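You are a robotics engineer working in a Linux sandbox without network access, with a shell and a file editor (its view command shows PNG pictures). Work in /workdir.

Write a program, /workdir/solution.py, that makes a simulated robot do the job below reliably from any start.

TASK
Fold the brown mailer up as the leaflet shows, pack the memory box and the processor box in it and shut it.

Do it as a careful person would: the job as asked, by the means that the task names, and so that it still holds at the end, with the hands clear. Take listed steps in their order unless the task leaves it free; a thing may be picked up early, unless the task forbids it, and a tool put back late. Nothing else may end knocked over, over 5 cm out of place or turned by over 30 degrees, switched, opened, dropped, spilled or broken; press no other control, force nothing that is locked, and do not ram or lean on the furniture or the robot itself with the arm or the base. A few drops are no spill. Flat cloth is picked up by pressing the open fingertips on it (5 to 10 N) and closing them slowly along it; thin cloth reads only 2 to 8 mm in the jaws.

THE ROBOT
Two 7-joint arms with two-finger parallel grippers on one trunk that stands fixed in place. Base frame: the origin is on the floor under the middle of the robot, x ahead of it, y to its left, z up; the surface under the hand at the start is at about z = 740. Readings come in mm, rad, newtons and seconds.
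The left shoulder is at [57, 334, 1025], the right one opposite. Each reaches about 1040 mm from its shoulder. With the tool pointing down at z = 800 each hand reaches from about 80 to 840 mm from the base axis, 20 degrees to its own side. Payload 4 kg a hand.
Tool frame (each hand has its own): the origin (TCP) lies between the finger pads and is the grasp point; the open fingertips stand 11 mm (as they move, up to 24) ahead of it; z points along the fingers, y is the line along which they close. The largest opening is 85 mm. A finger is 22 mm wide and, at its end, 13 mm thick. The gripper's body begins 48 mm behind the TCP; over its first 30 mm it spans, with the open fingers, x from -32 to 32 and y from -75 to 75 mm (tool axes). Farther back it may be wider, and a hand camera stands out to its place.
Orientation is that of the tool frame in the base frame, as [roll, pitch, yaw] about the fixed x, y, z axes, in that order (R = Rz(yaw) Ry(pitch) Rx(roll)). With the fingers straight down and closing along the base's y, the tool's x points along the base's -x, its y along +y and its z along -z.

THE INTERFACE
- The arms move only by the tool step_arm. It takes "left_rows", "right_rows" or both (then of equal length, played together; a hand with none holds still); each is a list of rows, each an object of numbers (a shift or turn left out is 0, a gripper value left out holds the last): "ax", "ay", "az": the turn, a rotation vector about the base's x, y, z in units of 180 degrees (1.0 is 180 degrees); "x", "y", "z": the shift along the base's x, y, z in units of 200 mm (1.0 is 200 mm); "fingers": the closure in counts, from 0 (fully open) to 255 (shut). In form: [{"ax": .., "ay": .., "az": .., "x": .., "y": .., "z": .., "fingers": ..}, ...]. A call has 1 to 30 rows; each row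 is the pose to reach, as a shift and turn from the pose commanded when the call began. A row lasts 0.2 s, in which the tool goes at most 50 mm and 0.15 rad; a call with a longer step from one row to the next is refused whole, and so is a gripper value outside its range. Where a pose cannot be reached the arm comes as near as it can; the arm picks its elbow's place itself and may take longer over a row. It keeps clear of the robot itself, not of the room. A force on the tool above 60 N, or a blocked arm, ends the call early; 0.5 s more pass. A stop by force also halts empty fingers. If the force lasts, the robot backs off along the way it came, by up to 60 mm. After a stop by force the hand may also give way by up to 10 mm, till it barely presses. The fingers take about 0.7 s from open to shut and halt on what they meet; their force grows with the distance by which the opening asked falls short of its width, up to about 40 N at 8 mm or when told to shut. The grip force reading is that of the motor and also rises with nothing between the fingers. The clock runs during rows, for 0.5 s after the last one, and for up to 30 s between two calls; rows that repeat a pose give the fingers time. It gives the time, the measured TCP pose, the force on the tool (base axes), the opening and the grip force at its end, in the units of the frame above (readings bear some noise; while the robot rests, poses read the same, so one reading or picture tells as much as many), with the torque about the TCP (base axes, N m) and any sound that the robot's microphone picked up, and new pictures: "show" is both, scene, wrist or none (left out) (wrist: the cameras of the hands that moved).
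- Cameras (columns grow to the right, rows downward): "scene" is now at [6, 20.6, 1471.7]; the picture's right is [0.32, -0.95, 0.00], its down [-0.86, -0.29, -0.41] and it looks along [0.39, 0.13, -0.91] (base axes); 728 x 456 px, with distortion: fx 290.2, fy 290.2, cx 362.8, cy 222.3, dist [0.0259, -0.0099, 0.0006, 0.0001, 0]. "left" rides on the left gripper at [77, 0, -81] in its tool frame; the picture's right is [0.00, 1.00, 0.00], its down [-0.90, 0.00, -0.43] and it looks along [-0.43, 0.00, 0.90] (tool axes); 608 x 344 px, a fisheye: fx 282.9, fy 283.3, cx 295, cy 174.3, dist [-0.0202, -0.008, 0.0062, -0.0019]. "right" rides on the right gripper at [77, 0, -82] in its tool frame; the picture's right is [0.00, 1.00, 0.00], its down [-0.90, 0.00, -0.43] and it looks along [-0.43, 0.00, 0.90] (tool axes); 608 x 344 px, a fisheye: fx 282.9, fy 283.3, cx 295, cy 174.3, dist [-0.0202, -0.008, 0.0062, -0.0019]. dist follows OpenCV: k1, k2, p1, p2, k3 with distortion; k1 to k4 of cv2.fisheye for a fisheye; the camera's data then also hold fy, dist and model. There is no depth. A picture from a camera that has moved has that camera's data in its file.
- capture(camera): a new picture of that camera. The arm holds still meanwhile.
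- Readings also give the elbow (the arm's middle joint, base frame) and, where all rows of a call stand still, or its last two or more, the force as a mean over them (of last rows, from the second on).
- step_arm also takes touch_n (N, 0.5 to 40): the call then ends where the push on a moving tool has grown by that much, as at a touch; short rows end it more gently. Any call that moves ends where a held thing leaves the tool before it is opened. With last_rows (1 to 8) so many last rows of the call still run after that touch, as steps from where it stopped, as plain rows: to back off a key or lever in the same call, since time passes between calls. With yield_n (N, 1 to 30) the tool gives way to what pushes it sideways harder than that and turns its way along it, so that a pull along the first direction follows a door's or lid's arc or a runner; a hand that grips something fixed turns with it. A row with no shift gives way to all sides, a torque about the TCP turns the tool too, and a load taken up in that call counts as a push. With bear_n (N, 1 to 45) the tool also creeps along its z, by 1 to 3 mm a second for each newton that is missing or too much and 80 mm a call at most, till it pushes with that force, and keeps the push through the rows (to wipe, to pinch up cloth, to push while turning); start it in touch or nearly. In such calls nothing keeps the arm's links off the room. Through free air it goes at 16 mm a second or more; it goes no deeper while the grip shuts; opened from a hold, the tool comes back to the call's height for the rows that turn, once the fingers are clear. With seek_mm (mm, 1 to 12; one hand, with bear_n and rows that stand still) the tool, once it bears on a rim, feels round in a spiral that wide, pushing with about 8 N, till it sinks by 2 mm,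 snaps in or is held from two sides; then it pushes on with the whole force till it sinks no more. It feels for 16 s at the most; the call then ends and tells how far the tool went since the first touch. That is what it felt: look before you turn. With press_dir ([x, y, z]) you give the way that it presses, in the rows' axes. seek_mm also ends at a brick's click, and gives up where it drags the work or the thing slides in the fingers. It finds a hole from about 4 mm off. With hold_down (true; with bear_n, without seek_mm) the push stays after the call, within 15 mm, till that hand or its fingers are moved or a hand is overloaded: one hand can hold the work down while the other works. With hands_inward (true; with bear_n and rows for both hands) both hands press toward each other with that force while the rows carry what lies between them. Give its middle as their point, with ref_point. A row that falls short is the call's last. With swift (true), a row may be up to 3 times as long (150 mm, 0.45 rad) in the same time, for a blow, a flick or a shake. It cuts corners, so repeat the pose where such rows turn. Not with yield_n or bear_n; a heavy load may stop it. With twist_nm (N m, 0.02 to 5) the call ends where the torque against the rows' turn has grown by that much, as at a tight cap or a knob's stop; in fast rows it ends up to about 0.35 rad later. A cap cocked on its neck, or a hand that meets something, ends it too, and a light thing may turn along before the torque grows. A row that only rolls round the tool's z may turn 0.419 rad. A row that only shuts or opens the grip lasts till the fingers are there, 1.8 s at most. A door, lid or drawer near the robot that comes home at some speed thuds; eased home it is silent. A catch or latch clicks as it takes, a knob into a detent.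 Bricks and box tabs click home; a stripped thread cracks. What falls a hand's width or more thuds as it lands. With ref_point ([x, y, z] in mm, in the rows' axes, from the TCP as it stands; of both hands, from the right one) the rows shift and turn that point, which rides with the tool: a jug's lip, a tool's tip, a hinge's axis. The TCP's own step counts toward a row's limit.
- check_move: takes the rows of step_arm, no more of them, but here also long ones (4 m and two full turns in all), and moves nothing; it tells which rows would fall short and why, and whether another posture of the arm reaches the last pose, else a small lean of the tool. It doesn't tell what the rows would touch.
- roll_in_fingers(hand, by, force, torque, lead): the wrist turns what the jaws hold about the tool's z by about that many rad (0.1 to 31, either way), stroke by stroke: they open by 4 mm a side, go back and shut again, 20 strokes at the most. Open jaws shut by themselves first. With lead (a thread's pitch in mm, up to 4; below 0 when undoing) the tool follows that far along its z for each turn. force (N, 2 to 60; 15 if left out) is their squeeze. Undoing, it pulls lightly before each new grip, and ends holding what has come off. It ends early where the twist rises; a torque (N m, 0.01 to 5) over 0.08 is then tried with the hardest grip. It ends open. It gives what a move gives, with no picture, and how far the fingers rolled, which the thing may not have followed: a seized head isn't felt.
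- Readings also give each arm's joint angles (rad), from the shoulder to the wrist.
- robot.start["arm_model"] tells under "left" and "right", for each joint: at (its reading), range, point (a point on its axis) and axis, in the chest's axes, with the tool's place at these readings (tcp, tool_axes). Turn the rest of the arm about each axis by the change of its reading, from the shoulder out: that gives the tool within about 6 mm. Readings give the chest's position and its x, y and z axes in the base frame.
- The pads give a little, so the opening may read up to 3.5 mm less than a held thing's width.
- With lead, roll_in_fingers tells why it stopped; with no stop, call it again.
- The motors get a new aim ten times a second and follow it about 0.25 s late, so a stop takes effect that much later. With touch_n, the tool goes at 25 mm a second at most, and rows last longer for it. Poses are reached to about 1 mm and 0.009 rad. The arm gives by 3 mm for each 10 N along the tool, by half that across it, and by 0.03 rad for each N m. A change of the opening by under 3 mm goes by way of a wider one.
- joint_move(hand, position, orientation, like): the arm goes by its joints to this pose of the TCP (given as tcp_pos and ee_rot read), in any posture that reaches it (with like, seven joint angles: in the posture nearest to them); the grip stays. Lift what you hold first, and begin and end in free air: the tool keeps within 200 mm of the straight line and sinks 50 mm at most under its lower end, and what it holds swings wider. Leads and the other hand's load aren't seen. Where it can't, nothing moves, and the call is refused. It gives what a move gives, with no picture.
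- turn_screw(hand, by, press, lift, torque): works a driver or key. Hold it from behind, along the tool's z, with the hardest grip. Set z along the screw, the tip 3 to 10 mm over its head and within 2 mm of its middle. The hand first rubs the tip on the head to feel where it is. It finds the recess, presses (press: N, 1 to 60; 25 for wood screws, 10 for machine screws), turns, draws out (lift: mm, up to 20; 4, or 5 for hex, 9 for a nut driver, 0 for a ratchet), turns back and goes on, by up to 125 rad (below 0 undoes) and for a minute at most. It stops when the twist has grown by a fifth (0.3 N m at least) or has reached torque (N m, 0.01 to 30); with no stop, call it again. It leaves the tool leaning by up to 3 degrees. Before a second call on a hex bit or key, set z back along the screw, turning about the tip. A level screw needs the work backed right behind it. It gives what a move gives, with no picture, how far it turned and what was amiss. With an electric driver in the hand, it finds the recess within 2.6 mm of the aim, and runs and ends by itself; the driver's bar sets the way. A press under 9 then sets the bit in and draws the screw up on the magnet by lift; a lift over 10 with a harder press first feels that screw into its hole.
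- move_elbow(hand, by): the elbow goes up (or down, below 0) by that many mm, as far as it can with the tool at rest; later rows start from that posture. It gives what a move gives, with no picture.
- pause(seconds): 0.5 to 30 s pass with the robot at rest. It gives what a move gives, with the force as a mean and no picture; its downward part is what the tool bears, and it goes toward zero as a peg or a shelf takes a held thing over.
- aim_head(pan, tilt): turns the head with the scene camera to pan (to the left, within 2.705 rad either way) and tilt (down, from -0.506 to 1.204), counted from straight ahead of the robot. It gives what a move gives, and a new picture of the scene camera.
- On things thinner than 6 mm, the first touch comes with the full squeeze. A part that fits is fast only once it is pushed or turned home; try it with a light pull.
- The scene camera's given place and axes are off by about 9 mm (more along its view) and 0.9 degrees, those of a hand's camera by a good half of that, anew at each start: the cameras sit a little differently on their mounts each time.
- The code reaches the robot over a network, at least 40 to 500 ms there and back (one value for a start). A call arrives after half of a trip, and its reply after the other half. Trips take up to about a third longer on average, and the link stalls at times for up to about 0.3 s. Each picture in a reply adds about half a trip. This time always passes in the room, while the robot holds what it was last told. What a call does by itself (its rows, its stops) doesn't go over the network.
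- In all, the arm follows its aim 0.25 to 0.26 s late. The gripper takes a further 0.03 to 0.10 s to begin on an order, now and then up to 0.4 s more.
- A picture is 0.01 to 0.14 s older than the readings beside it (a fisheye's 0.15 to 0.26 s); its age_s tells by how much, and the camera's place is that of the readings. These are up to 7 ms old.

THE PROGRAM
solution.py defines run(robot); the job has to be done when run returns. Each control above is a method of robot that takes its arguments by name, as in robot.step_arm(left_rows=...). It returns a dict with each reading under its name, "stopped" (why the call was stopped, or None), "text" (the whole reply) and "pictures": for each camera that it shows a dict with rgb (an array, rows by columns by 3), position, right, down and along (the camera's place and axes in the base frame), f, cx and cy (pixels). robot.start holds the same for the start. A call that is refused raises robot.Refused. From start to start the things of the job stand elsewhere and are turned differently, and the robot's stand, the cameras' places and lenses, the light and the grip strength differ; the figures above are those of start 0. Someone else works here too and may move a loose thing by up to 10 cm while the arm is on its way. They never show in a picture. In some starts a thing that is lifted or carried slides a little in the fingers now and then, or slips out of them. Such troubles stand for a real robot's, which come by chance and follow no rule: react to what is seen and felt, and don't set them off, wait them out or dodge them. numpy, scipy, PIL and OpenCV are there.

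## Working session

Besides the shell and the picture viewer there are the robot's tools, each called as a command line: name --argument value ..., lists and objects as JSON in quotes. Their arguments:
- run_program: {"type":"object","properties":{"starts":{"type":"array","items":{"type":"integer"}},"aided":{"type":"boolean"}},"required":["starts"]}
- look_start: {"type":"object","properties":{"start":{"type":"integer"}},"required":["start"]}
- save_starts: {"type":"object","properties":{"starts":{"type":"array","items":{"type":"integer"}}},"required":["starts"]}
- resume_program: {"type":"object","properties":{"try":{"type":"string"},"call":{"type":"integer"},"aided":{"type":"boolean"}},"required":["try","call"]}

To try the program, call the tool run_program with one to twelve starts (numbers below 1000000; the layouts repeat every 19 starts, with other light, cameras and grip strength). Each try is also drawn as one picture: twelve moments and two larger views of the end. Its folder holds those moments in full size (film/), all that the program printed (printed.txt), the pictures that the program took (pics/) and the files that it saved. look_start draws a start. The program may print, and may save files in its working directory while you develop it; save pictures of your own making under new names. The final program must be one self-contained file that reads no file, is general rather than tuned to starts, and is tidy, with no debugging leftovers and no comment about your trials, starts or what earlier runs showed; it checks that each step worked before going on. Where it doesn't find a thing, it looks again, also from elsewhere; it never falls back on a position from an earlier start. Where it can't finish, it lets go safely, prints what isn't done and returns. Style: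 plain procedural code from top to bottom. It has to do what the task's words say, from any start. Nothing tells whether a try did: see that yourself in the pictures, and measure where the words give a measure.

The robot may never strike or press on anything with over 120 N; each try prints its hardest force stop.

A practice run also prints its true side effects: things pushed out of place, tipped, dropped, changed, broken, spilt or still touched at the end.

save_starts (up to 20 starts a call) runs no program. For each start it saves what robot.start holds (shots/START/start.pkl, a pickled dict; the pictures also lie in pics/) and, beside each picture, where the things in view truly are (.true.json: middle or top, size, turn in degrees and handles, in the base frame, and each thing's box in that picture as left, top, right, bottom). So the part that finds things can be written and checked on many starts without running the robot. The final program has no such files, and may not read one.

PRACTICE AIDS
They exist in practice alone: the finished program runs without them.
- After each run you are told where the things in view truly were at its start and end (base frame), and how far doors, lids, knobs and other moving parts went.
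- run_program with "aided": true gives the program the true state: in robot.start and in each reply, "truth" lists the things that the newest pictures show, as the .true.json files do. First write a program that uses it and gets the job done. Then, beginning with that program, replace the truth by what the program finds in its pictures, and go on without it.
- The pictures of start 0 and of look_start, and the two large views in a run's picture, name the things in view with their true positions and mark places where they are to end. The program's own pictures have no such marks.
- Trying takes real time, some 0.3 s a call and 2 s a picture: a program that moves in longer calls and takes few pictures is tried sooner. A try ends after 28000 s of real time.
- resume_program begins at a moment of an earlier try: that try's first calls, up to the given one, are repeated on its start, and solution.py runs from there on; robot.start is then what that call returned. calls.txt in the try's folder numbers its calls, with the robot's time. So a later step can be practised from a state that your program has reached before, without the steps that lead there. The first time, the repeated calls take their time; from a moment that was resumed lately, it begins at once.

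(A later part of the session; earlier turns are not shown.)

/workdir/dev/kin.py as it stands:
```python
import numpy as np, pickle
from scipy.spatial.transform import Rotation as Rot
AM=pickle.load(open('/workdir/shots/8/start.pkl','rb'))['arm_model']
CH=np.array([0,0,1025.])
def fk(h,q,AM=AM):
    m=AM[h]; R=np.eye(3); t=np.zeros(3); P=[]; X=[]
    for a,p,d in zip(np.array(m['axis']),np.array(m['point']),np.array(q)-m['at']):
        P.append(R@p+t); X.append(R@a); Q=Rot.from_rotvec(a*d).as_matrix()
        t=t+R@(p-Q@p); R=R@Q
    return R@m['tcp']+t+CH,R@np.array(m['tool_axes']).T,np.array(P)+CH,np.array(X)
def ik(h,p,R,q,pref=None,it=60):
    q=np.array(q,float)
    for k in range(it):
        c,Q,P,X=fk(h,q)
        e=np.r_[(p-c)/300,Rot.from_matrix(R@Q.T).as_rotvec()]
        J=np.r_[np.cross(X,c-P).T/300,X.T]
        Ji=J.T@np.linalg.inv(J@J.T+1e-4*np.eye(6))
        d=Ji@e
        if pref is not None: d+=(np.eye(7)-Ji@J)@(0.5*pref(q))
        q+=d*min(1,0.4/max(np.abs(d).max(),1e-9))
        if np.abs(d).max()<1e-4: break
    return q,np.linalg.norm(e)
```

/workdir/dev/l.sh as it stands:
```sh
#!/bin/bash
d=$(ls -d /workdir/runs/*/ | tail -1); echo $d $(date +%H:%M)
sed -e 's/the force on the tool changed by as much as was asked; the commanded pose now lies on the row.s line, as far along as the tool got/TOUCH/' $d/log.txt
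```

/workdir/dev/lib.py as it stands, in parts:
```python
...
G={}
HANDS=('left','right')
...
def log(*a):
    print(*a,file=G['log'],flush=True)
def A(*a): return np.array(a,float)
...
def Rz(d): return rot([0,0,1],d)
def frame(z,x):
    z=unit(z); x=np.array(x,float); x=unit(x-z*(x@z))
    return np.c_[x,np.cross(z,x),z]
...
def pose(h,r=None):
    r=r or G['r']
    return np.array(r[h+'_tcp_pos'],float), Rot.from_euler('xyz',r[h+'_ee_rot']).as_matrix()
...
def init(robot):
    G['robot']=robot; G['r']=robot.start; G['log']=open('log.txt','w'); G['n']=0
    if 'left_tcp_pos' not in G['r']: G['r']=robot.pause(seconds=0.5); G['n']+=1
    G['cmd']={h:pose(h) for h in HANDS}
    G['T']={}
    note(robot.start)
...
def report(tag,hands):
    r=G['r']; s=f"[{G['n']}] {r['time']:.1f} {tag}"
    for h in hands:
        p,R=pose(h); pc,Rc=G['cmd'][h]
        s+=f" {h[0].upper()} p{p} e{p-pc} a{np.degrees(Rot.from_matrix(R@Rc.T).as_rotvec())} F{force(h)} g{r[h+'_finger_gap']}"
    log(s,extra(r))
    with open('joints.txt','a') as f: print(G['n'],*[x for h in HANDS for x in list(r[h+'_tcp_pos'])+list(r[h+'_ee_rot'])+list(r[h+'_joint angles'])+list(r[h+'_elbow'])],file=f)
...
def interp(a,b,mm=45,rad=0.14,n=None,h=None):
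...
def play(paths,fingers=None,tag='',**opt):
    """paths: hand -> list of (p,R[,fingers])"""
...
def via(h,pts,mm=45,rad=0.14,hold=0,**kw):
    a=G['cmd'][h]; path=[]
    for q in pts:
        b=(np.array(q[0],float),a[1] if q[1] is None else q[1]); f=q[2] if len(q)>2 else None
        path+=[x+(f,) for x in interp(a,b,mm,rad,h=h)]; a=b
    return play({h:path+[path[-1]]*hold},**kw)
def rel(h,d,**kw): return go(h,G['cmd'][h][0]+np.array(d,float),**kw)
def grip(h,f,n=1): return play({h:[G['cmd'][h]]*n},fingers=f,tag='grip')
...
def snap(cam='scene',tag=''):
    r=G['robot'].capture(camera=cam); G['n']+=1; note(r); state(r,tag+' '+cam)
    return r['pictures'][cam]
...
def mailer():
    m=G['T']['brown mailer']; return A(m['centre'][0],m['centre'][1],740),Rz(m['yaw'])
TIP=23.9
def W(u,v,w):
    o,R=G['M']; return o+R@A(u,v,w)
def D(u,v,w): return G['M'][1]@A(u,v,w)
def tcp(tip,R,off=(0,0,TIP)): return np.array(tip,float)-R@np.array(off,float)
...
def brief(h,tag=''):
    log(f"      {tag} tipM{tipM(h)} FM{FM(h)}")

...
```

```bash
cd /workdir; cat > dev/j.py <<'E'
import sys,glob; sys.path.insert(0,'/workdir/dev')
from kin import *
np.set_printoptions(precision=2,suppress=True,linewidth=220)
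d=sorted(glob.glob('/workdir/runs/%s*/'%(sys.argv[1] if len(sys.argv)>1 else '')))[-1]
J=np.loadtxt(d+'joints.txt'); last={}
for row in J:
    for h,o in (('left',1),('right',17)):
        p=row[o:o+3]; q=row[o+6:o+13]
        if h in last and np.abs(q-last[h]).max()<0.4: continue
        last[h]=q; R=Rot.from_euler('xyz',row[o+3:o+6]).as_matrix()
        print(int(row[0]),h[0],p.round(),'z',R[:,2],'az',round(np.degrees(np.arctan2(R[1,0],R[0,0]))),q,row[o+13:o+16].round())
E
python3 dev/j.py
```

```text
1 l [485. -11. 926.] z [ 0.   -0.01 -1.  ] az 86 [ 0.86  0.66  0.35  1.34 -0.24  1.17 -2.  ] [ 231.  136. 1356.]
1 r [ 418. -137.  833.] z [ 0.03  0.41 -0.91] az -94 [-0.06  0.54 -0.33  2.12 -0.56  0.44 -1.35] [ 277. -348. 1385.]
2 r [ 420. -285.  954.] z [ 0.03  0.41 -0.91] az -94 [-0.39  0.28 -0.2   1.96 -0.43  1.   -1.19] [ 164. -377. 1431.]
3 l [429. -31. 839.] z [ 0.  0. -1.] az 176 [ 0.53  0.75 -0.41  1.53  0.35  0.93  2.15] [ 310.  190. 1334.]
6 l [ 278. -201.  775.] z [ 0.  0. -1.] az -90 [ 1.24  0.91  0.1   1.35 -0.1   0.89  0.47] [ 174.   18. 1282.]
10 l [ 449. -107.  830.] z [ 0.   -0.57 -0.82] az 180 [ 0.37  0.77 -0.33  1.77 -0.78  0.39 -3.02] [ 330.  232. 1329.]
12 r [ 605. -150.  824.] z [-0. -0. -1.] az 180 [ 0.1   0.88 -0.41  1.31  0.37  1.02  2.56] [ 385. -304. 1294.]
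27 l [ 299. -111.  839.] z [ 0.   -0.57 -0.82] az -180 [ 0.38  0.68 -0.64  2.13  0.54 -0.04  1.78] [ 304.  238. 1354.]
30 r [ 536. -190.  838.] z [ 0. -0. -1.] az -90 [ 0.07  0.7  -0.35  1.61  0.29  0.88 -2.1 ] [ 330. -315. 1346.]
```

```bash
cd /workdir; cat > dev/steps.py <<'E'
from lib import *
import kin
S=lambda d: np.sin(np.radians(d))
C=lambda d: np.cos(np.radians(d))
Z=A(0,0,1); CEN=(0,0,TIP); NX=(-11,0,TIP); PX=(11,0,TIP)
SIDE={'right':1,'left':-1}; OTHER={'right':'left','left':'right'}
def T(lean,x):
    "tool leaning by the vector lean (degrees along u, v), camera toward x (mailer axes)"
    a=np.hypot(*lean); d=A(lean[0],lean[1],0)/max(a,1e-9)
    return frame(D(*(-d*S(a)-Z*C(a))),D(x[0],x[1],0))
def both(**k):
    n=max(len(interp(G['cmd'][h],q,h=h)) for h,q in k.items() if h in HANDS)
    return play({h:interp(G['cmd'][h],q,n=n,h=h) for h,q in k.items() if h in HANDS},fingers=k.get('fingers'))
def sweep(h,pts,mm=10,hold=2,**kw):
    """pts: (point in mailer axes,R,off[,fingers]) of a tool point"""
    return via(h,[(tcp(W(*q[0]),q[1],q[2]),q[1])+tuple(q[3:]) for q in pts],mm=mm,hold=hold,**kw)
def down(h,p,R,off=CEN,top=90,f=255):
    "travel above, then come down gently"
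    a=G['cmd'][h]; q=tcp(W(*p),R,off); z=max(top+740+24,q[2]); path=[]
    for b in ([(A(a[0][0],a[0][1],z),a[1])] if a[0][2]<z-5 else [])+[(A(q[0],q[1],z),R),(q+Z*12,R)]:
        path+=interp(a,b,h=h); a=b
    play({h:path+[(q+Z*5,R),(q+Z*1.5,R),(q,R)]},fingers=f,tag='down')
def press(h,p,R,N=30,top=90):
    low=max(abs(R[2,0])*11+abs(R[2,1])*7.5,abs(R[2,0])*11+abs(R[2,1])*13+4*R[2,2])
    down(h,(p[0],p[1],2+low+5),R,top=top)
    play({h:[G['cmd'][h]]*7},bear_n=N,hold_down=True,press_dir=[0,0,-1],tag='hold')
def sync(h): G['cmd'][h]=(pose(h)[0],G['cmd'][h][1])
def release(h,up=45):
    p,R=G['cmd'][h]; play({h:[(p+Z*up*t,R) for t in (.3,.6,.85,.96,1,1)]},tag='release'); sync(h)
def posture(h,p,R,j3=-0.3):
    s=1 if h=='left' else -1
    w=p-R[:,2]*310-A(60,330*s,1025)
    q=A(-s*np.arctan2(w[1],w[0])+j3*0.8,0.5,j3,1.6,0.2,1.0,0)
    x=kin.fk(h,q)[1]; q[6]=np.arctan2(R[:,0]@x[:,1],R[:,0]@x[:,0])*np.sign(kin.fk(h,q)[3][6]@x[:,2])
    q,e=kin.ik(h,p,R,q,pref=lambda q:A(0,0,j3-q[2],0,0,0,0)*2)
    return (q+np.pi)%(2*np.pi)-np.pi,e
def jm(h,p,R,j3=-0.3):
    q,e=posture(h,np.array(p,float),R,j3)
    r=G['robot'].joint_move(hand=h,position=[float(x) for x in p],orientation=[float(x) for x in Rot.from_matrix(R).as_euler('xyz')],like=[float(x) for x in q])
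    G['r']=r; G['n']+=1; G['cmd'][h]=(np.array(p,float),R); report('jm',[h])
def lift(h,edge,n,L,R,pre=6,top=28,ztop=90):
    """raises an edge by friction; returns the felt hinge point and the face"""
    n=A(n[0],n[1],0); e=A(edge[0],edge[1],0); f=PX if R[:,0]@D(*n)>0 else NX
    down(h,e-n*8+Z*4,R,f,top=ztop)
    rel(h,[0,0,-10],mm=2,touch_n=2,tag='table')
    rel(h,D(*n*16),mm=2,touch_n=3,tag='edge'); brief(h)
    H=G['M'][1].T@(G['cmd'][h][0]+R@A(*f)-G['M'][0])+n*L
    sweep(h,[(H+(L-pre)*(Z*S(a)-n*C(a)),R,f) for a in (0,0,3,7,12,17,22,top)],hold=0,tag='arc'); brief(h)
    return H,[(H+(L-p)*(Z*S(a)-n*C(a)),R,f) for a,p in ((34,pre),(40,pre),(46,pre),(53,pre+1),(62,pre+3))],f
def carry(h,yaw,c,u=30):
    R=T((0,0),(1,0))
    down(h,(u,-52,10),R,f=110)
    grip(h,255)
    o,Rm=G['M']; p,R=G['cmd'][h]; y0=np.degrees(np.arctan2(Rm[1,0],Rm[0,0])); dy=(yaw-y0+180)%360-180
    n=int(abs(dy)/6)+6; c=A(c[0],c[1],740)
    path=[(o+(c-o)*t+Rz(dy*t)@(p-o)+A(0,0,0.5),Rz(dy*t)@R) for t in np.linspace(0,1,n+1)[1:]]
    play({h:path+[path[-1]]*2})
    grip(h,150); rel(h,[0,0,70],mm=25)
    G['M']=(c,Rz(yaw))
def chain(b,l,t,u=20,extra=0):
    a=b+l; p=A(u,51.1+56*C(b)+(99.6+extra)*C(a),1+56*S(b)+(99.6+extra)*S(a)); z=-A(0,C(t),S(t))
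    return (p-z*8,frame(D(*z),D(1,0,0)),CEN)
E
cat > solution.py <<'E'
import sys; sys.path.insert(0,'/workdir/dev')
from steps import *
def run(robot):
    init(robot); G['M']=mailer()
    h,o='right','left'; U=-30
    press(o,(-105,-20),T((-35,0),(1,0)),N=35)
    R=T((0,0),(0,-1))
    H,pts,f=lift(h,(U,256.6),(0,-1),50,R); log(H)
    sweep(h,pts+[(H+A(20,0,34),R,f),(H+A(40,-15,31),R,f)],hold=3); brief(h); snap('right')
    sweep(h,[(H+A(40,30,40),R,f),(H+A(40,35,75),R,f)],mm=20,hold=0); snap('right')
    q=chain(0,0,90); down(h,q[0],q[1],top=70,f=50)
    grip(h,255); snap('right')
    for seq in ([(b,0,90,20,b/40) for b in (10,20,30,40,50,60)],[(b,0,90,20,1.5) for b in (70,80,90,100)],[(b,0,90,20,1) for b in (85,70,55,45)],[(52,-15,90),(65,-35,90),(85,-55,90)],[(b,-65,90) for b in (100,115,130,140,147)],[(b,-55,90) for b in (130,115,100,85)]):
        sweep(h,[chain(*q) for q in seq],mm=20); brief(h); snap('scene')
    grip(h,150); rel(h,[0,0,10]); rel(h,[0,0,90],fingers=50);snap('scene')
E
```

```text
(no output)
```

resume_program --try "021_start10" --call 25 --aided true

```text
start 10: the program ran to its end; ended at 123 s after 31 calls; force stops 0; side effects: mailer left side is still touched; picture: runs/022_start10/film.png
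truly, at the start (base frame, mm): brown mailer middle [455.0, -89.0, 741.0], turned 176.0 degrees; memory box middle [321.0, 141.0, 748.0], turned -135.0 degrees; brown mailer inside top [454.0, -93.0, 742.0], turned 176.0 degrees; processor box middle [457.0, 129.0, 748.0], turned -18.0 degrees; key switch middle [439.0, 274.0, 756.0], turned -90.0 degrees; key switch middle [439.0, 316.0, 756.0], turned -90.0 degrees; small knob middle [483.0, 402.0, 748.0], turned -90.0 degrees; key switch middle [395.0, 274.0, 756.0], turned -90.0 degrees; key switch middle [395.0, 316.0, 756.0], turned -90.0 degrees; rubber stamp middle [635.0, 115.0, 779.0], turned -100.0 degrees; leaflet middle [737.0, 460.0, 873.0], turned -90.0 degrees; switch holder middle [373.0, 295.0, 747.0], turned -90.0 degrees; small knob middle [483.0, 460.0, 748.0], turned -90.0 degrees; brown mailer lid middle [444.0, -245.0, 741.0], turned to -0.0 degrees (shut 90.0, open 0.0); key switch middle [351.0, 274.0, 756.0], turned -90.0 degrees; key switch middle [351.0, 316.0, 756.0], turned -90.0 degrees
truly, at the end (base frame, mm): brown mailer middle [325.0, -177.0, 742.0], turned -94.0 degrees; memory box middle [321.0, 141.0, 748.0], turned -135.0 degrees; brown mailer inside top [329.0, -177.0, 743.0], turned -94.0 degrees; processor box middle [457.0, 129.0, 748.0], turned -18.0 degrees; brown mailer left outer wall middle [332.0, -63.0, 741.0], turned to 0.4 degrees (shut 90.0, open 0.0); brown mailer left front ear middle [271.0, -68.0, 766.0], turned to -9.1 degrees (shut 90.0, open 0.0); brown mailer left wall top middle [334.0, -33.0, 741.0], turned to 1.3 degrees (shut 90.0, open 0.0); brown mailer left inner wall middle [336.0, -4.0, 742.0], turned to 0.0 degrees (shut 90.0, open 0.0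); brown mailer tuck flap middle [478.0, -186.0, 883.0], turned to 5.8 degrees (shut 90.0, open 0.0); brown mailer left back ear middle [405.0, -76.0, 755.0], turned to 0.6 degrees (shut 90.0, open 0.0); brown mailer front wall middle [268.0, -173.0, 769.0], turned to 77.4 degrees (shut 90.0, open 0.0); brown mailer back wall middle [400.0, -182.0, 756.0], turned to 31.0 degrees (shut 90.0, open 0.0); brown mailer left lid wing middle [453.0, -86.0, 815.0], turned to 0.4 degrees (shut 90.0, open 0.0); brown mailer lid middle [446.0, -184.0, 815.0], turned to 32.0 degrees (shut 90.0, open 0.0); brown mailer right lid wing middle [441.0, -282.0, 817.0], turned to 0.1 degrees (shut 90.0, open 0.0); brown mailer right front ear middle [258.0, -278.0, 767.0], turned to -9.1 degrees (shut 90.0, open 0.0)
truly, parts that move: brown mailer lid turns from 90 (shut) to 0 (open) degrees: -0 at the start, -0.1 to 67.7 on the way, 32 at the end; brown mailer front wall turns from 90 (shut) to 0 (open) degrees: 77.6 at the start, 77.4 to 90.1 on the way, 77.4 at the end; brown mailer back wall turns from 90 (shut) to 0 (open) degrees: 0.1 at the start, 0 to 92.3 on the way, 31 at the end; brown mailer left front ear turns from 90 (shut) to 0 (open) degrees: -9.1 at the start, -9.1 to -9.1 on the way, -9.1 at the end; brown mailer right back ear turns from 90 (shut) to 0 (open) degrees: 0.2 at the start, 0.2 to 0.2 on the way, 0.2 at the end; brown mailer right outer wall turns from 90 (shut) to 0 (open) degrees: 0.1 at the start, 0.1 to 0.1 on the way, 0.1 at the end; brown mailer right front ear turns from 90 (shut) to 0 (open) degrees: -9.1 at the start, -9.1 to -9.1 on the way, -9.1 at the end; brown mailer right wall top turns from 90 (shut) to 0 (open) degrees: -0 at the start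, -0 to -0 on the way, -0 at the end
```

```bash
cd /workdir; dev/l.sh | cut -c1-200; python3 dev/j.py; python3 dev/m.py -c 4 -s 1 -crop 380,60,728,330 scene
```

```text
/workdir/runs/022_start10/ 10:01
[1] 66.7 down L p[307.7 -52.9 772.2] e[-1.3 -1.6 -0.7] a[-0.1  0.1 -0.2] F[-0.4  0.2  0.4] g0.0 
[2] 68.7 hold L p[307.7 -52.7 767. ] e[0. 0. 0.] a[0. 0. 0.] F[-3.3  6.7 36.1] g0.0 
[3] 74.1 down R p[ 528.7 -199.2  895.5] e[-1.9 -1.3  1.6] a[0.1 0.1 0.1] F[ 0.1  0.9 -0.1] g0.0 
[4] 78.9 down R p[ 603.3 -141.8  769.6] e[-1.3 -1.8  1.7] a[ 0.1 -0.2 -0.1] F[ 0.8 -0.3 -0.4] g0.0 
[5] 80.6 table R p[ 602.1 -141.5  763.8] e[-2.5 -1.5  0. ] a[ 0.1 -0.2 -0.1] F[ 0.7 -0.1 -0.2] g0.0 stopped in row 5 (right hand): TOUCH
[6] 82.3 edge R p[ 597.7 -140.9  765.5] e[ 0.  -0.9  1.7] a[ 0.1 -0.3 -0.1] F[ 1.5 -0.2 -0.2] g0.0 stopped in row 6 (right hand): TOUCH
       tipM[-29.1 268.8   1.6] FM[ 0.2  1.5 -0.2]
[7] 84.6 arc R p[ 594.2 -143.3  786.7] e[ 7.7 -3.3  2.2] a[ 0.2 -1.2 -0.5] F[10.8 -2.9  1.6] g0.0 
       tipM[-26.8 265.7  22.8] FM[ 2.9 10.8  1.6]
[-30.  207.7  -0.1]
[8] 88.0  R p[ 533.9 -181.1  796.2] e[ 1.2 -1.1  1.4] a[ 0.3 -0.5 -0.2] F[ 2.4  0.3 -0.1] g0.0 
       tipM[ 11.  205.1  32.3] FM[-0.3  2.4 -0.1]
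[9] SEEN  right: ([322.0, -173.0, 741.0], -94.0, 0) F=78 B=-0 Lid=5 Tk=101 Lfe=-9 Lbe=1 Low=-0 Lwt=1 Liw=0 Lwg=0 Rbe=0 Rwg=0
[10] 89.8  R p[ 581.9 -181.4  841.1] e[-0.8 -1.4  2.3] a[ 0.2 -0.2 -0.2] F[ 0.4  0.4 -0.8] g0.0 
[11] SEEN  right: ([322.0, -173.0, 742.0], -94.0, 1) F=78 B=-0 Lid=0 Tk=51 Lfe=-9 Lbe=1 Low=0 Lwt=1 Liw=0 Lwg=0 Rwg=0
[12] 95.4 down R p[ 553.6 -188.2  835.6] e[-0.2 -2.  -0.2] a[ 0.2  0.2 -0. ] F[-0.1 -0.2 -0.1] g68.1 
[13] 100.0 down R p[ 536.6 -191.4  773.2] e[ 0.9 -1.4  0.3] a[ 0.2 -0.1 -0. ] F[-1.2 -0.5  0.7] g68.1 
[14] 101.6 grip R p[ 531.8 -188.5  775.5] e[-3.9  1.5  2.6] a[ 0.3  0.9 -1.1] F[-7.3  2.6  5.9] g3.0 
[15] SEEN  right: ([325.0, -174.0, 741.0], -93.0, 0) F=77 B=-0 Lid=-0 Tk=89 Lfe=-9 Lbe=1 Low=-0 Lwt=1 Liw=0 Lwg=0 Rbe=0 Rwg=0
[16] 105.3  R p[ 457.2 -185.9  907.6] e[-1.5  4.1 -1.4] a[ 0.4  0.3 -1. ] F[-0.3  8.9 -3.9] g3.0 
       tipM[ 15.7 128.1 143.7] FM[-8.9 -0.3 -3.9]
[17] SEEN  scene: ([325.0, -175.0, 741.0], -93.0, 0) F=77 B=53 Lid=7 Tk=29 Lfe=-9 Lbe=1 Low=-0 Lwt=1 Liw=0 Lwg=0 Rbe=0 Rwg=0
[18] 108.1  R p[ 355.4 -182.6  929.6] e[2.6 7.4 2. ] a[ 0.8 -0.4 -0.9] F[ 1.7 15.8  2.9] g3.1 
       tipM[ 12.3  26.6 165.7] FM[-15.8   1.7   2.9]
[19] SEEN  scene: ([324.0, -176.0, 741.0], -94.0, 0) F=77 B=92 Lid=7 Tk=-9 Lfe=-9 Lbe=1 Low=-0 Lwt=1 Liw=0 Lwg=0 Rbe=0 Rwg=0
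[20] 111.5  R p[ 489.5 -189.1  882.9] e[-1.3  0.9 -0.7] a[ 0.3  0.5 -1.1] F[-3.2  2.7 -4.3] g3.1 
       tipM[ 19.  160.3 119. ] FM[-2.7 -3.2 -4.3]
[21] SEEN  scene: ([325.0, -176.0, 742.0], -94.0, 1) F=77 B=42 Lid=2 Tk=45 Lfe=-9 Lbe=1 Low=0 Lwt=1 Liw=0 Lwg=0 Rbe=0 Rwg=0
[22] 113.2  R p[ 474.4 -189.3  882.2] e[3.2 0.7 3.7] a[ 0.8 -0.6 -1.2] F[2.8 2.6 3.9] g3.1 
       tipM[ 19.  145.7 118.3] FM[-2.6  2.8  3.9]
[23] SEEN  scene: ([325.0, -176.0, 741.0], -93.0, 0) F=77 B=19 Lid=43 Tk=28 Lfe=-9 Lbe=1 Low=-0 Lwt=1 Liw=0 Lwg=0 Rbe=0 Rwg=0
[24] 116.3  R p[ 351.  -183.   904.9] e[4.  7.  2.9] a[ 1.  -0.6 -0.8] F[ 1.1 18.   2.2] g3.1 
       tipM[ 12.6  22.3 141. ] FM[-18.    1.1   2.2]
[25] SEEN  scene: ([325.0, -177.0, 741.0], -94.0, 0) F=77 B=56 Lid=68 Tk=-33 Lfe=-9 Lbe=1 Low=-0 Lwt=1 Liw=0 Lwg=0 Rbe=0 Rwg=0
[26] 119.1  R p[ 472.6 -190.4  880.1] e[ 1.4 -0.4  1.6] a[ 1.  -0.1 -1.2] F[1.1 3.5 0.7] g3.1 
       tipM[ 20.  143.6 116.2] FM[-3.5  1.1  0.7]
[27] SEEN  scene: ([325.0, -177.0, 741.0], -94.0, 0) F=77 B=15 Lid=49 Tk=26 Lfe=-9 Lbe=1 Low=-0 Lwt=1 Liw=0 Lwg=0 Rbe=0 Rwg=0
[28] 120.5 grip R p[ 472.3 -191.8  879.3] e[ 1.1 -1.8  0.8] a[-0.  -0.2 -0.2] F[-0.7  0.2 -0.5] g34.9 
[29] 121.3  R p[ 470.9 -191.8  887.4] e[-0.3 -1.8 -1.1] a[-0.  -0.2 -0.2] F[-0.4  0.3  0.5] g34.9 
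[30] 123.3  R p[ 474.6 -190.3  977.2] e[ 3.4 -0.3 -1.3] a[-0.  -0.2 -0.2] F[-0.3  0.4 -0.5] g68.9 
[31] SEEN  scene: ([325.0, -177.0, 742.0], -94.0, 0) F=77 B=31 Lid=32 Tk=6 Lfe=-9 Lbe=1 Low=0 Lwt=1 Liw=0 Lwg=0 Rfe=-9 Rwg=0
1 l [308. -53. 772.] z [-0.   -0.58 -0.82] az -90 [ 0.14  0.93 -0.78  2.26 -0.35 -0.27  1.37] [ 394.  290. 1279.]
1 r [ 420. -285.  954.] z [ 0.03  0.41 -0.91] az -94 [-0.38  0.28 -0.19  1.96 -0.43  1.01 -1.19] [ 165. -381. 1430.]
3 r [ 529. -199.  896.] z [ 0.01  0.17 -0.99] az 70 [-0.3   0.68 -0.76  1.64  0.36  0.94  0.7 ] [ 305. -416. 1354.]
4 r [ 603. -142.  770.] z [ 0.  0. -1.] az 180 [-0.11  1.15 -0.96  1.33  0.96  1.14  2.19] [ 438. -377. 1202.]
12 r [ 554. -188.  836.] z [-0.  0. -1.] az 14 [ 0.07  0.74 -0.35  1.55  0.29  0.91 -0.27] [ 342. -314. 1335.]
13 r [ 537. -191.  773.] z [ 0.  0. -1.] az -90 [ 0.36  0.78  0.13  1.67 -0.14  0.7  -1.73] [ 341. -230. 1324.]
18 r [ 355. -183.  930.] z [ 0.01  0.01 -1.  ] az -91 [ 0.58  0.19  0.15  2.06 -0.05  0.88 -1.98] [ 130. -288. 1434.]
30 r [ 475. -190.  977.] z [ 0. -0. -1.] az -90 [ 0.46  0.37  0.18  1.64 -0.07  1.14 -1.83] [ 200. -269. 1418.]
['036_scene.png', '059_scene.png', '061_scene.png', '063_scene.png', '065_scene.png', '067_scene.png', '069_scene.png', '073_scene.png'] (1392, 540)
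```

```bash
cd /workdir; python3 - <<'E'
s=open('dev/steps.py').read()
a=s.index('def carry'); b=s.index('def chain')
s=s[:a]+'''def carry(h,yaw,c,u=-30):
    R=T((0,0),(1,0))
    down(h,(u,-52,10),R,f=110)
    grip(h,255)
    o,Rm=G['M']; p,R=G['cmd'][h]; y0=np.degrees(np.arctan2(Rm[1,0],Rm[0,0])); dy=(yaw-y0+180)%360-180
    n=int(abs(dy)/6)+6; c=A(c[0],c[1],740)
    path=[(o+(c-o)*t+Rz(dy*t)@(p-o)+A(0,0,0.5),Rz(dy*t)@R) for t in np.linspace(0,1,n+1)[1:]]
    play({h:path+[(path[-1][0]-Z*2,path[-1][1])]*2})
    G['M']=(c,Rz(yaw))
'''+s[b:]
s+='''
def back_wall():
    h,o='right','left'; U=-30
    R=T((0,0),(0,-1))
    H,pts,f=lift(h,(U,256.6),(0,-1),50,R); log(H)
    sweep(h,pts+[(H+A(5,0,34),R,f),(H+A(10,-17,30),R,f)],hold=3); brief(h)
    sweep(h,[(H+A(20,30,40),R,f),(H+A(20,35,75),R,f)],mm=20,hold=0); snap('right')
    grip(o,150); rel(o,[0,0,70],mm=25)
    press(o,(-124,-15),T((-32,0),(-1,0)),N=35)
    q=chain(0,0,90,-10); down(h,q[0],q[1],top=70,f=50)
    grip(h,255); snap('right')
    for seq in ([(b,0,90,-10,min(1.5,b/40)) for b in range(10,101,10)],[(b,0,90,-10,1.5) for b in (110,120,130,140,146,151)],[(b,0,90,-10,1) for b in (135,120,105,90,82)]):
        sweep(h,[chain(*q) for q in seq],mm=20); brief(h); snap('scene')
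    grip(h,150); rel(h,[0,0,10]); rel(h,[0,0,70],fingers=100);snap('scene')
'''
open('dev/steps.py','w').write(s)
E
cat > solution.py <<'E'
import sys; sys.path.insert(0,'/workdir/dev')
from steps import *
def run(robot):
    init(robot); G['M']=mailer()
    rel('left',[0,0,80]); rel('right',[0,-150,120])
    carry('left',-90,(330,-160))
    back_wall()
E
```

```text
(no output)
```

resume_program --try "017_start10" --call 16 --aided true

```text
start 10: the program ran to its end; ended at 118 s after 33 calls; force stops 0; side effects: mailer left side is still touched; picture: runs/023_start10/film.png
truly, at the start (base frame, mm): brown mailer middle [455.0, -89.0, 741.0], turned 176.0 degrees; memory box middle [321.0, 141.0, 748.0], turned -135.0 degrees; brown mailer inside top [454.0, -93.0, 742.0], turned 176.0 degrees; processor box middle [457.0, 129.0, 748.0], turned -18.0 degrees; key switch middle [439.0, 274.0, 756.0], turned -90.0 degrees; key switch middle [439.0, 316.0, 756.0], turned -90.0 degrees; small knob middle [483.0, 402.0, 748.0], turned -90.0 degrees; key switch middle [395.0, 274.0, 756.0], turned -90.0 degrees; key switch middle [395.0, 316.0, 756.0], turned -90.0 degrees; rubber stamp middle [635.0, 115.0, 779.0], turned -100.0 degrees; leaflet middle [737.0, 460.0, 873.0], turned -90.0 degrees; switch holder middle [373.0, 295.0, 747.0], turned -90.0 degrees; small knob middle [483.0, 460.0, 748.0], turned -90.0 degrees; brown mailer lid middle [444.0, -245.0, 741.0], turned to -0.0 degrees (shut 90.0, open 0.0); key switch middle [351.0, 274.0, 756.0], turned -90.0 degrees; key switch middle [351.0, 316.0, 756.0], turned -90.0 degrees
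truly, at the end (base frame, mm): brown mailer middle [325.0, -162.0, 741.0], turned -91.0 degrees; memory box middle [321.0, 141.0, 748.0], turned -135.0 degrees; brown mailer inside top [329.0, -162.0, 742.0], turned -91.0 degrees; processor box middle [457.0, 129.0, 748.0], turned -18.0 degrees; brown mailer left wall top middle [327.0, -18.0, 741.0], turned to 2.9 degrees (shut 90.0, open 0.0); brown mailer left outer wall middle [327.0, -48.0, 741.0], turned to -0.2 degrees (shut 90.0, open 0.0); brown mailer left inner wall middle [328.0, 12.0, 742.0], turned to 0.0 degrees (shut 90.0, open 0.0); brown mailer left front ear middle [266.0, -56.0, 766.0], turned to -9.1 degrees (shut 90.0, open 0.0); brown mailer left back ear middle [387.0, -57.0, 766.0], turned to -1.2 degrees (shut 90.0, open 0.0); brown mailer tuck flap middle [435.0, -164.0, 911.0], turned to 2.7 degrees (shut 90.0, open 0.0); brown mailer left lid wing middle [414.0, -65.0, 842.0], turned to 0.1 degrees (shut 90.0, open 0.0); brown mailer front wall middle [268.0, -161.0, 768.0], turned to 77.5 degrees (shut 90.0, open 0.0); brown mailer back wall middle [386.0, -163.0, 767.0], turned to 69.6 degrees (shut 90.0, open 0.0); brown mailer lid middle [412.0, -163.0, 841.0], turned to 1.2 degrees (shut 90.0, open 0.0); brown mailer right lid wing middle [410.0, -262.0, 842.0], turned to 0.2 degrees (shut 90.0, open 0.0); brown mailer right front ear middle [263.0, -266.0, 766.0], turned to -9.1 degrees (shut 90.0, open 0.0)
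truly, parts that move: brown mailer lid turns from 90 (shut) to 0 (open) degrees: -0 at the start, -0.1 to 13.1 on the way, 1.2 at the end; brown mailer front wall turns from 90 (shut) to 0 (open) degrees: 77.6 at the start, 77.5 to 90.7 on the way, 77.5 at the end; brown mailer back wall turns from 90 (shut) to 0 (open) degrees: 0.1 at the start, -0 to 141.4 on the way, 69.6 at the end; brown mailer left front ear turns from 90 (shut) to 0 (open) degrees: -9.1 at the start, -9.1 to -9.1 on the way, -9.1 at the end; brown mailer right back ear turns from 90 (shut) to 0 (open) degrees: 0.2 at the start, -1.2 to 0.2 on the way, -1.2 at the end; brown mailer right outer wall turns from 90 (shut) to 0 (open) degrees: 0.1 at the start, 0 to 0.2 on the way, 0.1 at the end; brown mailer right front ear turns from 90 (shut) to 0 (open) degrees: -9.1 at the start, -9.1 to -9.1 on the way, -9.1 at the end; brown mailer right wall top turns from 90 (shut) to 0 (open) degrees: -0 at the start, -0 to -0 on the way, -0 at the end
```

```bash
cd /workdir; dev/l.sh | cut -c1-200; python3 dev/j.py; python3 dev/m.py -c 4 -s 1 -crop 380,60,728,330 scene
```

```text
/workdir/runs/023_start10/ 10:07
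[1] 37.5  L p[486.1 -10.5 925.7] e[-0.1 -0.4  1.5] a[-0.  -0.1  0. ] F[ 0.3  0.8 -0.1] g0.1 
[2] 39.1  R p[ 420.1 -285.1  954.1] e[1.8 1.6 0.6] a[-0.  -0.1 -0. ] F[ 0.2 -1.3  0.6] g0.0 
[3] 44.3 down L p[485.9 -26.1 883.6] e[-1.7  1.2  0.8] a[0.  0.3 0. ] F[0.1 0.8 0.1] g48.5 
[4] 49.2 down L p[488.6 -37.8 774.3] e[0.  1.4 0.4] a[-0.   0.1 -0.3] F[-0.3 -0.5 -0.6] g48.5 
[5] 50.6 grip L p[488.6 -37.8 774.2] e[0.  1.4 0.3] a[-0.1  0.  -0.3] F[-0.3 -0.5  0.5] g2.2 
[6] 55.8  L p[ 277.8 -130.2  773.9] e[-0.2 -0.2  1.5] a[-0.  -0.2 -0.1] F[0.  1.2 2.3] g2.2 
[7] 61.2 down R p[ 531.6 -192.   896.1] e[0.9 0.7 2.3] a[-0.3  0.1  0.1] F[-0.8  0.   0. ] g0.0 
[8] 66.0 down R p[ 605.  -129.9  768.4] e[-0.6  0.1  0.5] a[-0.3 -0.2  0.1] F[ 0.  -0.2 -0.2] g0.0 
[9] 67.7 table R p[ 606.6 -129.1  764. ] e[1.  0.9 0. ] a[-0.3 -0.2 -0. ] F[-0.6 -1.  -0.1] g0.0 stopped in row 5 (right hand): TOUCH
[10] 70.1 edge R p[ 595.4 -129.5  763.9] e[ 0.   0.5 -0.1] a[-0.3 -0.2 -0. ] F[ 0.3 -0.1 -0.5] g0.0 stopped in row 9 (right hand): TOUCH
       tipM[-30.4 265.5   0. ] FM[ 0.1  0.3 -0.5]
[11] 72.3 arc R p[ 587.9 -129.4  786.9] e[3.7 0.6 2.2] a[-0.3 -0.8 -0.1] F[ 7.4 -0.2 -0.1] g0.0 
       tipM[-30.5 258.2  23. ] FM[ 0.2  7.4 -0.1]
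[-30.  204.4   0.1]
[12] 75.6  R p[ 529.6 -139.9  794.5] e[1.2 0.1 0.5] a[-0.2 -0.3 -0. ] F[1.7 1.  1.3] g0.0 
       tipM[-20.  199.7  30.6] FM[-1.   1.7  1.3]
[13] 77.2  R p[ 579.7 -148.6  838.8] e[-0.7  1.4 -0.2] a[-0.2 -0.2 -0. ] F[ 0.   0.5 -1. ] g0.0 
[14] SEEN  right: ([326.0, -160.0, 741.0], -90.0, 0) F=90 B=-0 Lid=0 Tk=59 Lfe=-9 Lbe=0 Low=0 Lwt=-0 Liw=0 Lwg=0 Rfe=-9 Row=0
[15] 78.4 grip L p[ 275.7 -130.5  774.1] e[-2.3 -0.5  1.7] a[ 0.   0.1 -0.3] F[ 0.6 -0.2 -0.2] g34.5 
[16] 79.6  L p[ 275.3 -131.9  844.1] e[-2.7 -1.9  1.7] a[-0.1  0.  -0.3] F[-0.9 -0.4  0.6] g34.5 
[17] 85.3 down L p[308.  -36.1 855.8] e[-2.9 -0.9  1.8] a[-0.1 -0.  -0.1] F[-0.6  0.2 -0.1] g0.0 
[18] 87.9 down L p[313.5 -24.5 775.5] e[-1.5 -1.2  2.4] a[ 0.2 -0.2 -0.2] F[-0.5  0.6 -0.2] g0.0 
[19] 89.9 hold L p[313.  -24.3 767.1] e[0. 0. 0.] a[0. 0. 0.] F[ 0.1  8.5 35.5] g0.0 
[20] 95.3 down R p[ 552.9 -149.6  837. ] e[-0.6  0.4  1.1] a[ 0.   0.1 -0.4] F[-0.1 -0.6 -1. ] g68.2 
[21] 100.1 down R p[ 537.2 -148.8  772.9] e[0.5 1.2 0. ] a[ 0.2  0.2 -0.1] F[-0.5  0.  -0.7] g68.2 
[22] 101.8 grip R p[ 533.9 -148.6  773. ] e[-2.8  1.4  0.1] a[ 0.2  0.8 -0.1] F[-5.7  0.2  3.8] g1.9 
[23] SEEN  right: ([327.0, -161.0, 741.0], -90.0, 0) F=78 B=-0 Lid=-0 Tk=89 Lfe=-9 Lbe=0 Low=-0 Lwt=2 Liw=0 Lwg=0 Rbe=0 Rwg=0
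[24] 107.0  R p[ 352.5 -149.8  928.5] e[-1.3  0.2  0.9] a[ 0.2 -0.2 -0.5] F[ 1.9  3.2 -7.3] g1.9 
       tipM[-10.3  22.6 164.6] FM[-3.2  1.9 -7.3]
[25] SEEN  scene: ([325.0, -162.0, 742.0], -91.0, 0) F=78 B=96 Lid=4 Tk=-10 Lfe=-9 Lbe=0 Low=-2 Lwt=4 Liw=0 Lwg=0 Rbe=0 Rwg=0
[26] 110.2  R p[ 242.  -147.8  851.3] e[-1.7  2.2  2.2] a[ 0.4  0.  -0.6] F[-0.2  0.6  2.1] g1.9 
       tipM[-12.4 -88.   87.4] FM[-0.6 -0.2  2.1]
[27] SEEN  scene: ([324.0, -162.0, 741.0], -91.0, 0) F=78 B=141 Lid=13 Tk=-64 Lfe=-9 Lbe=-4 Low=-0 Lwt=3 Liw=0 Lwg=0 Rfe=-9 Rwg=0
[28] 114.2  R p[ 402.3 -150.   928. ] e[-0.6 -0.   0. ] a[ 0.1  0.2 -0.5] F[-0.8  2.6 -6.8] g1.9 
       tipM[-10.   72.2 164.1] FM[-2.6 -0.8 -6.8]
[29] SEEN  scene: ([325.0, -162.0, 742.0], -91.0, 0) F=78 B=79 Lid=2 Tk=9 Lfe=-9 Lbe=-1 Low=-0 Lwt=3 Liw=0 Lwg=0 Rbe=-1 Rwg=0
[30] 115.6 grip R p[ 402.3 -150.3  928.5] e[-0.6 -0.3  0.5] a[ 0.1 -0.3 -0. ] F[-1.2  0.6  0.5] g34.6 
[31] 116.4  R p[ 401.6 -149.5  938.4] e[-1.3  0.5  0.4] a[ 0.1 -0.4 -0. ] F[-0.5 -0.6  0.3] g34.6 
[32] 117.4  R p[ 398.9 -148.2 1008.8] e[-4.   1.8  0.8] a[ 0.1  0.  -0. ] F[ 0.3  1.5 -0.4] g52.1 
[33] SEEN  scene: ([325.0, -162.0, 741.0], -91.0, 0) F=78 B=70 Lid=1 Tk=3 Lfe=-9 Lbe=-1 Low=-0 Lwt=3 Liw=0 Lwg=0 Rfe=-9 Rwg=0
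1 l [486. -10. 926.] z [ 0.   -0.01 -1.  ] az 86 [ 0.86  0.66  0.35  1.34 -0.24  1.17 -1.99] [ 232.  136. 1356.]
1 r [ 418. -137.  833.] z [ 0.03  0.41 -0.91] az -94 [-0.06  0.54 -0.33  2.12 -0.56  0.44 -1.35] [ 277. -348. 1385.]
2 r [ 420. -285.  954.] z [ 0.03  0.41 -0.91] az -94 [-0.39  0.28 -0.2   1.96 -0.43  1.01 -1.19] [ 166. -379. 1428.]
3 l [486. -26. 884.] z [-0. -0. -1.] az -73 [ 0.5   0.75 -0.34  1.33  0.25  1.1   0.4 ] [ 312.  195. 1334.]
4 l [489. -38. 774.] z [-0. -0. -1.] az 176 [ 0.34  1.03 -0.73  1.37  0.73  1.02  2.  ] [ 397.  218. 1248.]
6 l [ 278. -130.  774.] z [ 0. -0. -1.] az -90 [ 0.95  0.82 -0.29  1.62  0.32  0.75  0.18] [ 243.   86. 1311.]
7 r [ 532. -192.  896.] z [ 0.01  0.16 -0.99] az 70 [-0.27  0.68 -0.74  1.61  0.36  0.96  0.69] [ 311. -409. 1352.]
8 r [ 605. -130.  768.] z [ 0.   -0.01 -1.  ] az -180 [-0.08  1.15 -0.95  1.31  0.96  1.16  2.18] [ 440. -368. 1202.]
17 l [308. -36. 856.] z [-0.   -0.48 -0.88] az 67 [ 0.48  0.47 -0.3   2.2  -1.    0.27 -1.01] [ 228.  248. 1400.]
18 l [314. -24. 776.] z [ 0.   -0.53 -0.85] az 90 [-0.01  1.   -0.97  2.27 -1.01 -0.35 -1.06] [ 412.  342. 1261.]
20 r [ 553. -150.  837.] z [-0.  0. -1.] az 13 [ 0.14  0.76 -0.35  1.5   0.3   0.94 -0.35] [ 347. -294. 1332.]
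21 r [ 537. -149.  773.] z [-0.  0. -1.] az -90 [ 0.43  0.8   0.12  1.62 -0.14  0.73 -1.81] [ 337. -207. 1315.]
24 r [ 352. -150.  928.] z [ 0.  0. -1.] az -91 [ 0.67  0.23  0.15  2.02 -0.05  0.89 -2.08] [ 140. -273. 1436.]
['024_scene.png', '058_scene.png', '060_scene.png', '062_scene.png', '066_scene.png'] (1392, 540)
```

```bash
cd /workdir; cat >> dev/steps.py <<'E'
def hold_mid(o,u=-20,cam=-1):
    s=-SIDE[o]
    R=T((-s*30,0),(s*cam,0))
    low=11*S(30)
    down(o,(s*u,0,2+low+5),R,f=195,top=100)
    play({o:[G['cmd'][o]]*7},bear_n=30,hold_down=True,press_dir=[0,0,-1],tag='hold')
def ears(h):
    s=SIDE[h]; R=T((s*62,0),(-s,0))
    down(h,(s*114,-90,15),R,top=60)
    for e,w in ((-1,54),(1,56)):
        pts=[(112,34),(110,-4),(105,-22),(92,-28),(75,-27),(58,-24),(56,-18)]
        pre=[(145,0),(145,95)] if e>0 else []
        sweep(h,[((s*u,v,15),R,CEN) for u,v in pre],mm=30,hold=0) if pre else 0
        sweep(h,[((s*u,e*(w+d),15),R,CEN) for u,d in pts],mm=10,hold=3); brief(h); snap(h)
        sweep(h,[((s*u,e*(w+d),15),R,CEN) for u,d in [(70,-28),(120,-32)]],mm=20,hold=0)
    sweep(h,[((s*150,0,70),R,CEN)],mm=30,hold=0); snap('scene')
E
cat > solution.py <<'E'
import sys; sys.path.insert(0,'/workdir/dev')
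from steps import *
def run(robot):
    init(robot); G['M']=mailer()
    release('left'); rel('right',[0,-150,0])
    hold_mid('left')
    ears('right')
E
```

```text
(no output)
```

resume_program --try "023_start10" --call 49 --aided true

```text
start 10: the program ran to its end; ended at 150 s after 15 calls; force stops 0; side effects: mailer is still touched; picture: runs/024_start10/film.png
truly, at the start (base frame, mm): brown mailer middle [455.0, -89.0, 741.0], turned 176.0 degrees; memory box middle [321.0, 141.0, 748.0], turned -135.0 degrees; brown mailer inside top [454.0, -93.0, 742.0], turned 176.0 degrees; processor box middle [457.0, 129.0, 748.0], turned -18.0 degrees; key switch middle [439.0, 274.0, 756.0], turned -90.0 degrees; key switch middle [439.0, 316.0, 756.0], turned -90.0 degrees; small knob middle [483.0, 402.0, 748.0], turned -90.0 degrees; key switch middle [395.0, 274.0, 756.0], turned -90.0 degrees; key switch middle [395.0, 316.0, 756.0], turned -90.0 degrees; rubber stamp middle [635.0, 115.0, 779.0], turned -100.0 degrees; leaflet middle [737.0, 460.0, 873.0], turned -90.0 degrees; switch holder middle [373.0, 295.0, 747.0], turned -90.0 degrees; small knob middle [483.0, 460.0, 748.0], turned -90.0 degrees; brown mailer lid middle [444.0, -245.0, 741.0], turned to -0.0 degrees (shut 90.0, open 0.0); key switch middle [351.0, 274.0, 756.0], turned -90.0 degrees; key switch middle [351.0, 316.0, 756.0], turned -90.0 degrees
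truly, at the end (base frame, mm): brown mailer middle [327.0, -162.0, 741.0], turned -91.0 degrees; memory box middle [321.0, 141.0, 748.0], turned -135.0 degrees; brown mailer inside top [331.0, -162.0, 742.0], turned -91.0 degrees; processor box middle [457.0, 129.0, 748.0], turned -18.0 degrees; brown mailer front wall middle [265.0, -161.0, 766.0], turned to 67.3 degrees (shut 90.0, open 0.0); brown mailer back wall middle [392.0, -163.0, 765.0], turned to 58.1 degrees (shut 90.0, open 0.0); brown mailer right inner wall middle [325.0, -336.0, 741.0], turned to -0.0 degrees (shut 90.0, open 0.0); brown mailer right wall top middle [325.0, -306.0, 741.0], turned to 0.4 degrees (shut 90.0, open 0.0); brown mailer left outer wall middle [328.0, -48.0, 741.0], turned to 0.0 degrees (shut 90.0, open 0.0); brown mailer right outer wall middle [326.0, -276.0, 741.0], turned to 0.0 degrees (shut 90.0, open 0.0); brown mailer left back ear middle [393.0, -57.0, 763.0], turned to -1.2 degrees (shut 90.0, open 0.0); brown mailer left front ear middle [263.0, -56.0, 764.0], turned to -9.1 degrees (shut 90.0, open 0.0); brown mailer right front ear middle [285.0, -249.0, 774.0], turned to 78.8 degrees (shut 90.0, open 0.0); brown mailer right back ear middle [372.0, -245.0, 775.0], turned to 91.7 degrees (shut 90.0, open 0.0); brown mailer left wall top middle [328.0, -18.0, 741.0], turned to 1.2 degrees (shut 90.0, open 0.0); brown mailer lid middle [433.0, -163.0, 831.0], turned to 0.4 degrees (shut 90.0, open 0.0)
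truly, parts that move: brown mailer lid turns from 90 (shut) to 0 (open) degrees: -0 at the start, -0.2 to 12.7 on the way, 0.4 at the end; brown mailer front wall turns from 90 (shut) to 0 (open) degrees: 77.6 at the start, 67.3 to 90.9 on the way, 67.3 at the end; brown mailer back wall turns from 90 (shut) to 0 (open) degrees: 0.1 at the start, -0.1 to 141.2 on the way, 58.1 at the end; brown mailer left front ear turns from 90 (shut) to 0 (open) degrees: -9.1 at the start, -9.1 to -9.1 on the way, -9.1 at the end; brown mailer right back ear turns from 90 (shut) to 0 (open) degrees: 0.2 at the start, -1.3 to 172 on the way, 91.7 at the end; brown mailer right outer wall turns from 90 (shut) to 0 (open) degrees: 0.1 at the start, 0 to 0.3 on the way, 0 at the end; brown mailer right front ear turns from 90 (shut) to 0 (open) degrees: -9.1 at the start, -9.1 to 150.3 on the way, 78.8 at the end; brown mailer right wall top turns from 90 (shut) to 0 (open) degrees: -0 at the start, -0 to 0.4 on the way, 0.4 at the end
```

```bash
cd /workdir; dev/l.sh | cut -c1-200; python3 dev/j.py; python3 dev/m.py -c 2 -s 1 right scene
```

```text
/workdir/runs/024_start10/ 10:12
[1] 120.6 release L p[314.6 -23.7 797.4] e[  0.5   2.4 -14.5] a[0.8 0.7 0.4] F[-0.9  0.4  0. ] g0.1 
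[2] 122.1  R p[ 404.5 -298.4 1009.1] e[ 4.4 -0.3  0.6] a[0.  0.1 0. ] F[-0.5  0.1  0.2] g51.7 
[3] 125.1 down L p[ 326.  -130.5  772.6] e[ 0.4 -0.4 -0.6] a[0.4 0.4 0.3] F[-0.6  0.3 -0.4] g20.1 
[4] 127.1 hold L p[ 327.4 -131.   767.6] e[0. 0. 0.] a[0. 0. 0.] F[-1.3  7.9 29.7] g20.7 
[5] 132.8 down R p[ 253.7 -297.   845.4] e[ 3.1 -1.2  1.6] a[-0.1 -0.3  0.1] F[ 0.8 -0.3 -0.5] g0.4 
[6] 135.0 down R p[ 236.2 -295.8  768. ] e[ 3.5 -0.3  1.8] a[-0.   0.1 -0.2] F[-0.6 -0.7  0. ] g0.4 
[7] 139.0  R p[ 293.1 -242.2  766.1] e[ 5.4 -3.7 -0.1] a[-0.2 -0.2  0. ] F[ 1.5 -5.5 -1.7] g0.4 
       tipM[ 59.7 -30.5  14.8] FM[ 5.5  1.6 -1.7]
[8] SEEN  right: ([326.0, -162.0, 741.0], -91.0, 0) F=68 B=69 Lid=1 Lfe=-9 Lbe=-1 Low=0 Lwt=1 Rfe=150 Rbe=-1 Row=0 Rwt=0 Riw=-0
[9] 140.6  R p[ 303.8 -305.2  766.9] e[ 3.3 -2.5  0.7] a[-0.   0.1 -0.1] F[ 0.2  0.7 -0.5] g0.4 
[10] 142.4  R p[ 419.2 -330.3  766.1] e[ 2.1 -0.6 -0.1] a[-0.   0.2  0.1] F[-0.5  0.3 -0.9] g0.4 
[11] 147.0  R p[ 364.7 -243.4  764.6] e[ 3.1 -3.6 -1.6] a[-0.1  0.2 -0.3] F[-3.1 -6.2 -0.1] g0.4 
       tipM[59.6 41.2 13.4] FM[ 6.3 -3.  -0.1]
[12] SEEN  right: ([326.0, -162.0, 741.0], -91.0, 0) F=67 B=56 Lfe=-9 Lbe=-1 Low=0 Lwt=1 Rfe=79 Rbe=172 Row=0 Rwt=0 Riw=-0 Rwg=0
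[13] 148.6  R p[ 349.9 -305.2  765.9] e[ 3.4 -1.7 -0.3] a[ 0.1  0.1 -0.1] F[-0.3  0.8  0.7] g0.4 
[14] 149.9  R p[ 325.  -334.1  820.9] e[ 3.  -1.  -0.3] a[-0.1  0.  -0.1] F[0.2 0.8 0.8] g0.4 
[15] SEEN  scene: ([327.0, -162.0, 741.0], -91.0, 0) F=67 B=58 Lid=0 Lfe=-9 Lbe=-1 Low=0 Lwt=1 Rfe=79 Rbe=92 Row=0 Rwt=0 Riw=-0
1 l [315. -24. 797.] z [ 0.   -0.53 -0.85] az 89 [ 0.    0.88 -0.93  2.26 -1.1  -0.24 -1.02] [ 380.  338. 1295.]
1 r [ 400. -148. 1008.] z [-0.  0. -1.] az -90 [ 0.61  0.22  0.16  1.73 -0.04  1.19 -2.01] [ 143. -280. 1432.]
2 r [ 404. -298. 1009.] z [-0.  0. -1.] az -90 [ 0.34  0.13  0.29  1.85 -0.04  1.17 -1.6 ] [ 117. -315. 1442.]
3 l [ 326. -130.  773.] z [-0.01 -0.49 -0.87] az 89 [ 0.54  0.82 -0.45  1.98 -1.04  0.04 -1.32] [ 325.  179. 1317.]
5 r [ 254. -297.  845.] z [ 0.02  0.82 -0.57] az 58 [-0.86  0.74  0.01  2.38 -0.72  0.99  2.8 ] [ 241. -549. 1335.]
6 r [ 236. -296.  768.] z [ 0.02  0.88 -0.47] az 89 [-1.26  1.16 -0.39  2.29 -0.37  0.68  2.88] [ 170. -698. 1191.]
10 r [ 419. -330.  766.] z [ 0.01  0.88 -0.47] az 89 [-1.03  1.22 -0.57  1.79 -0.36  0.95  2.49] [ 253. -672. 1176.]
['079_right.png', '084_right.png', '069_scene.png', '088_scene.png'] (1456, 912)
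```

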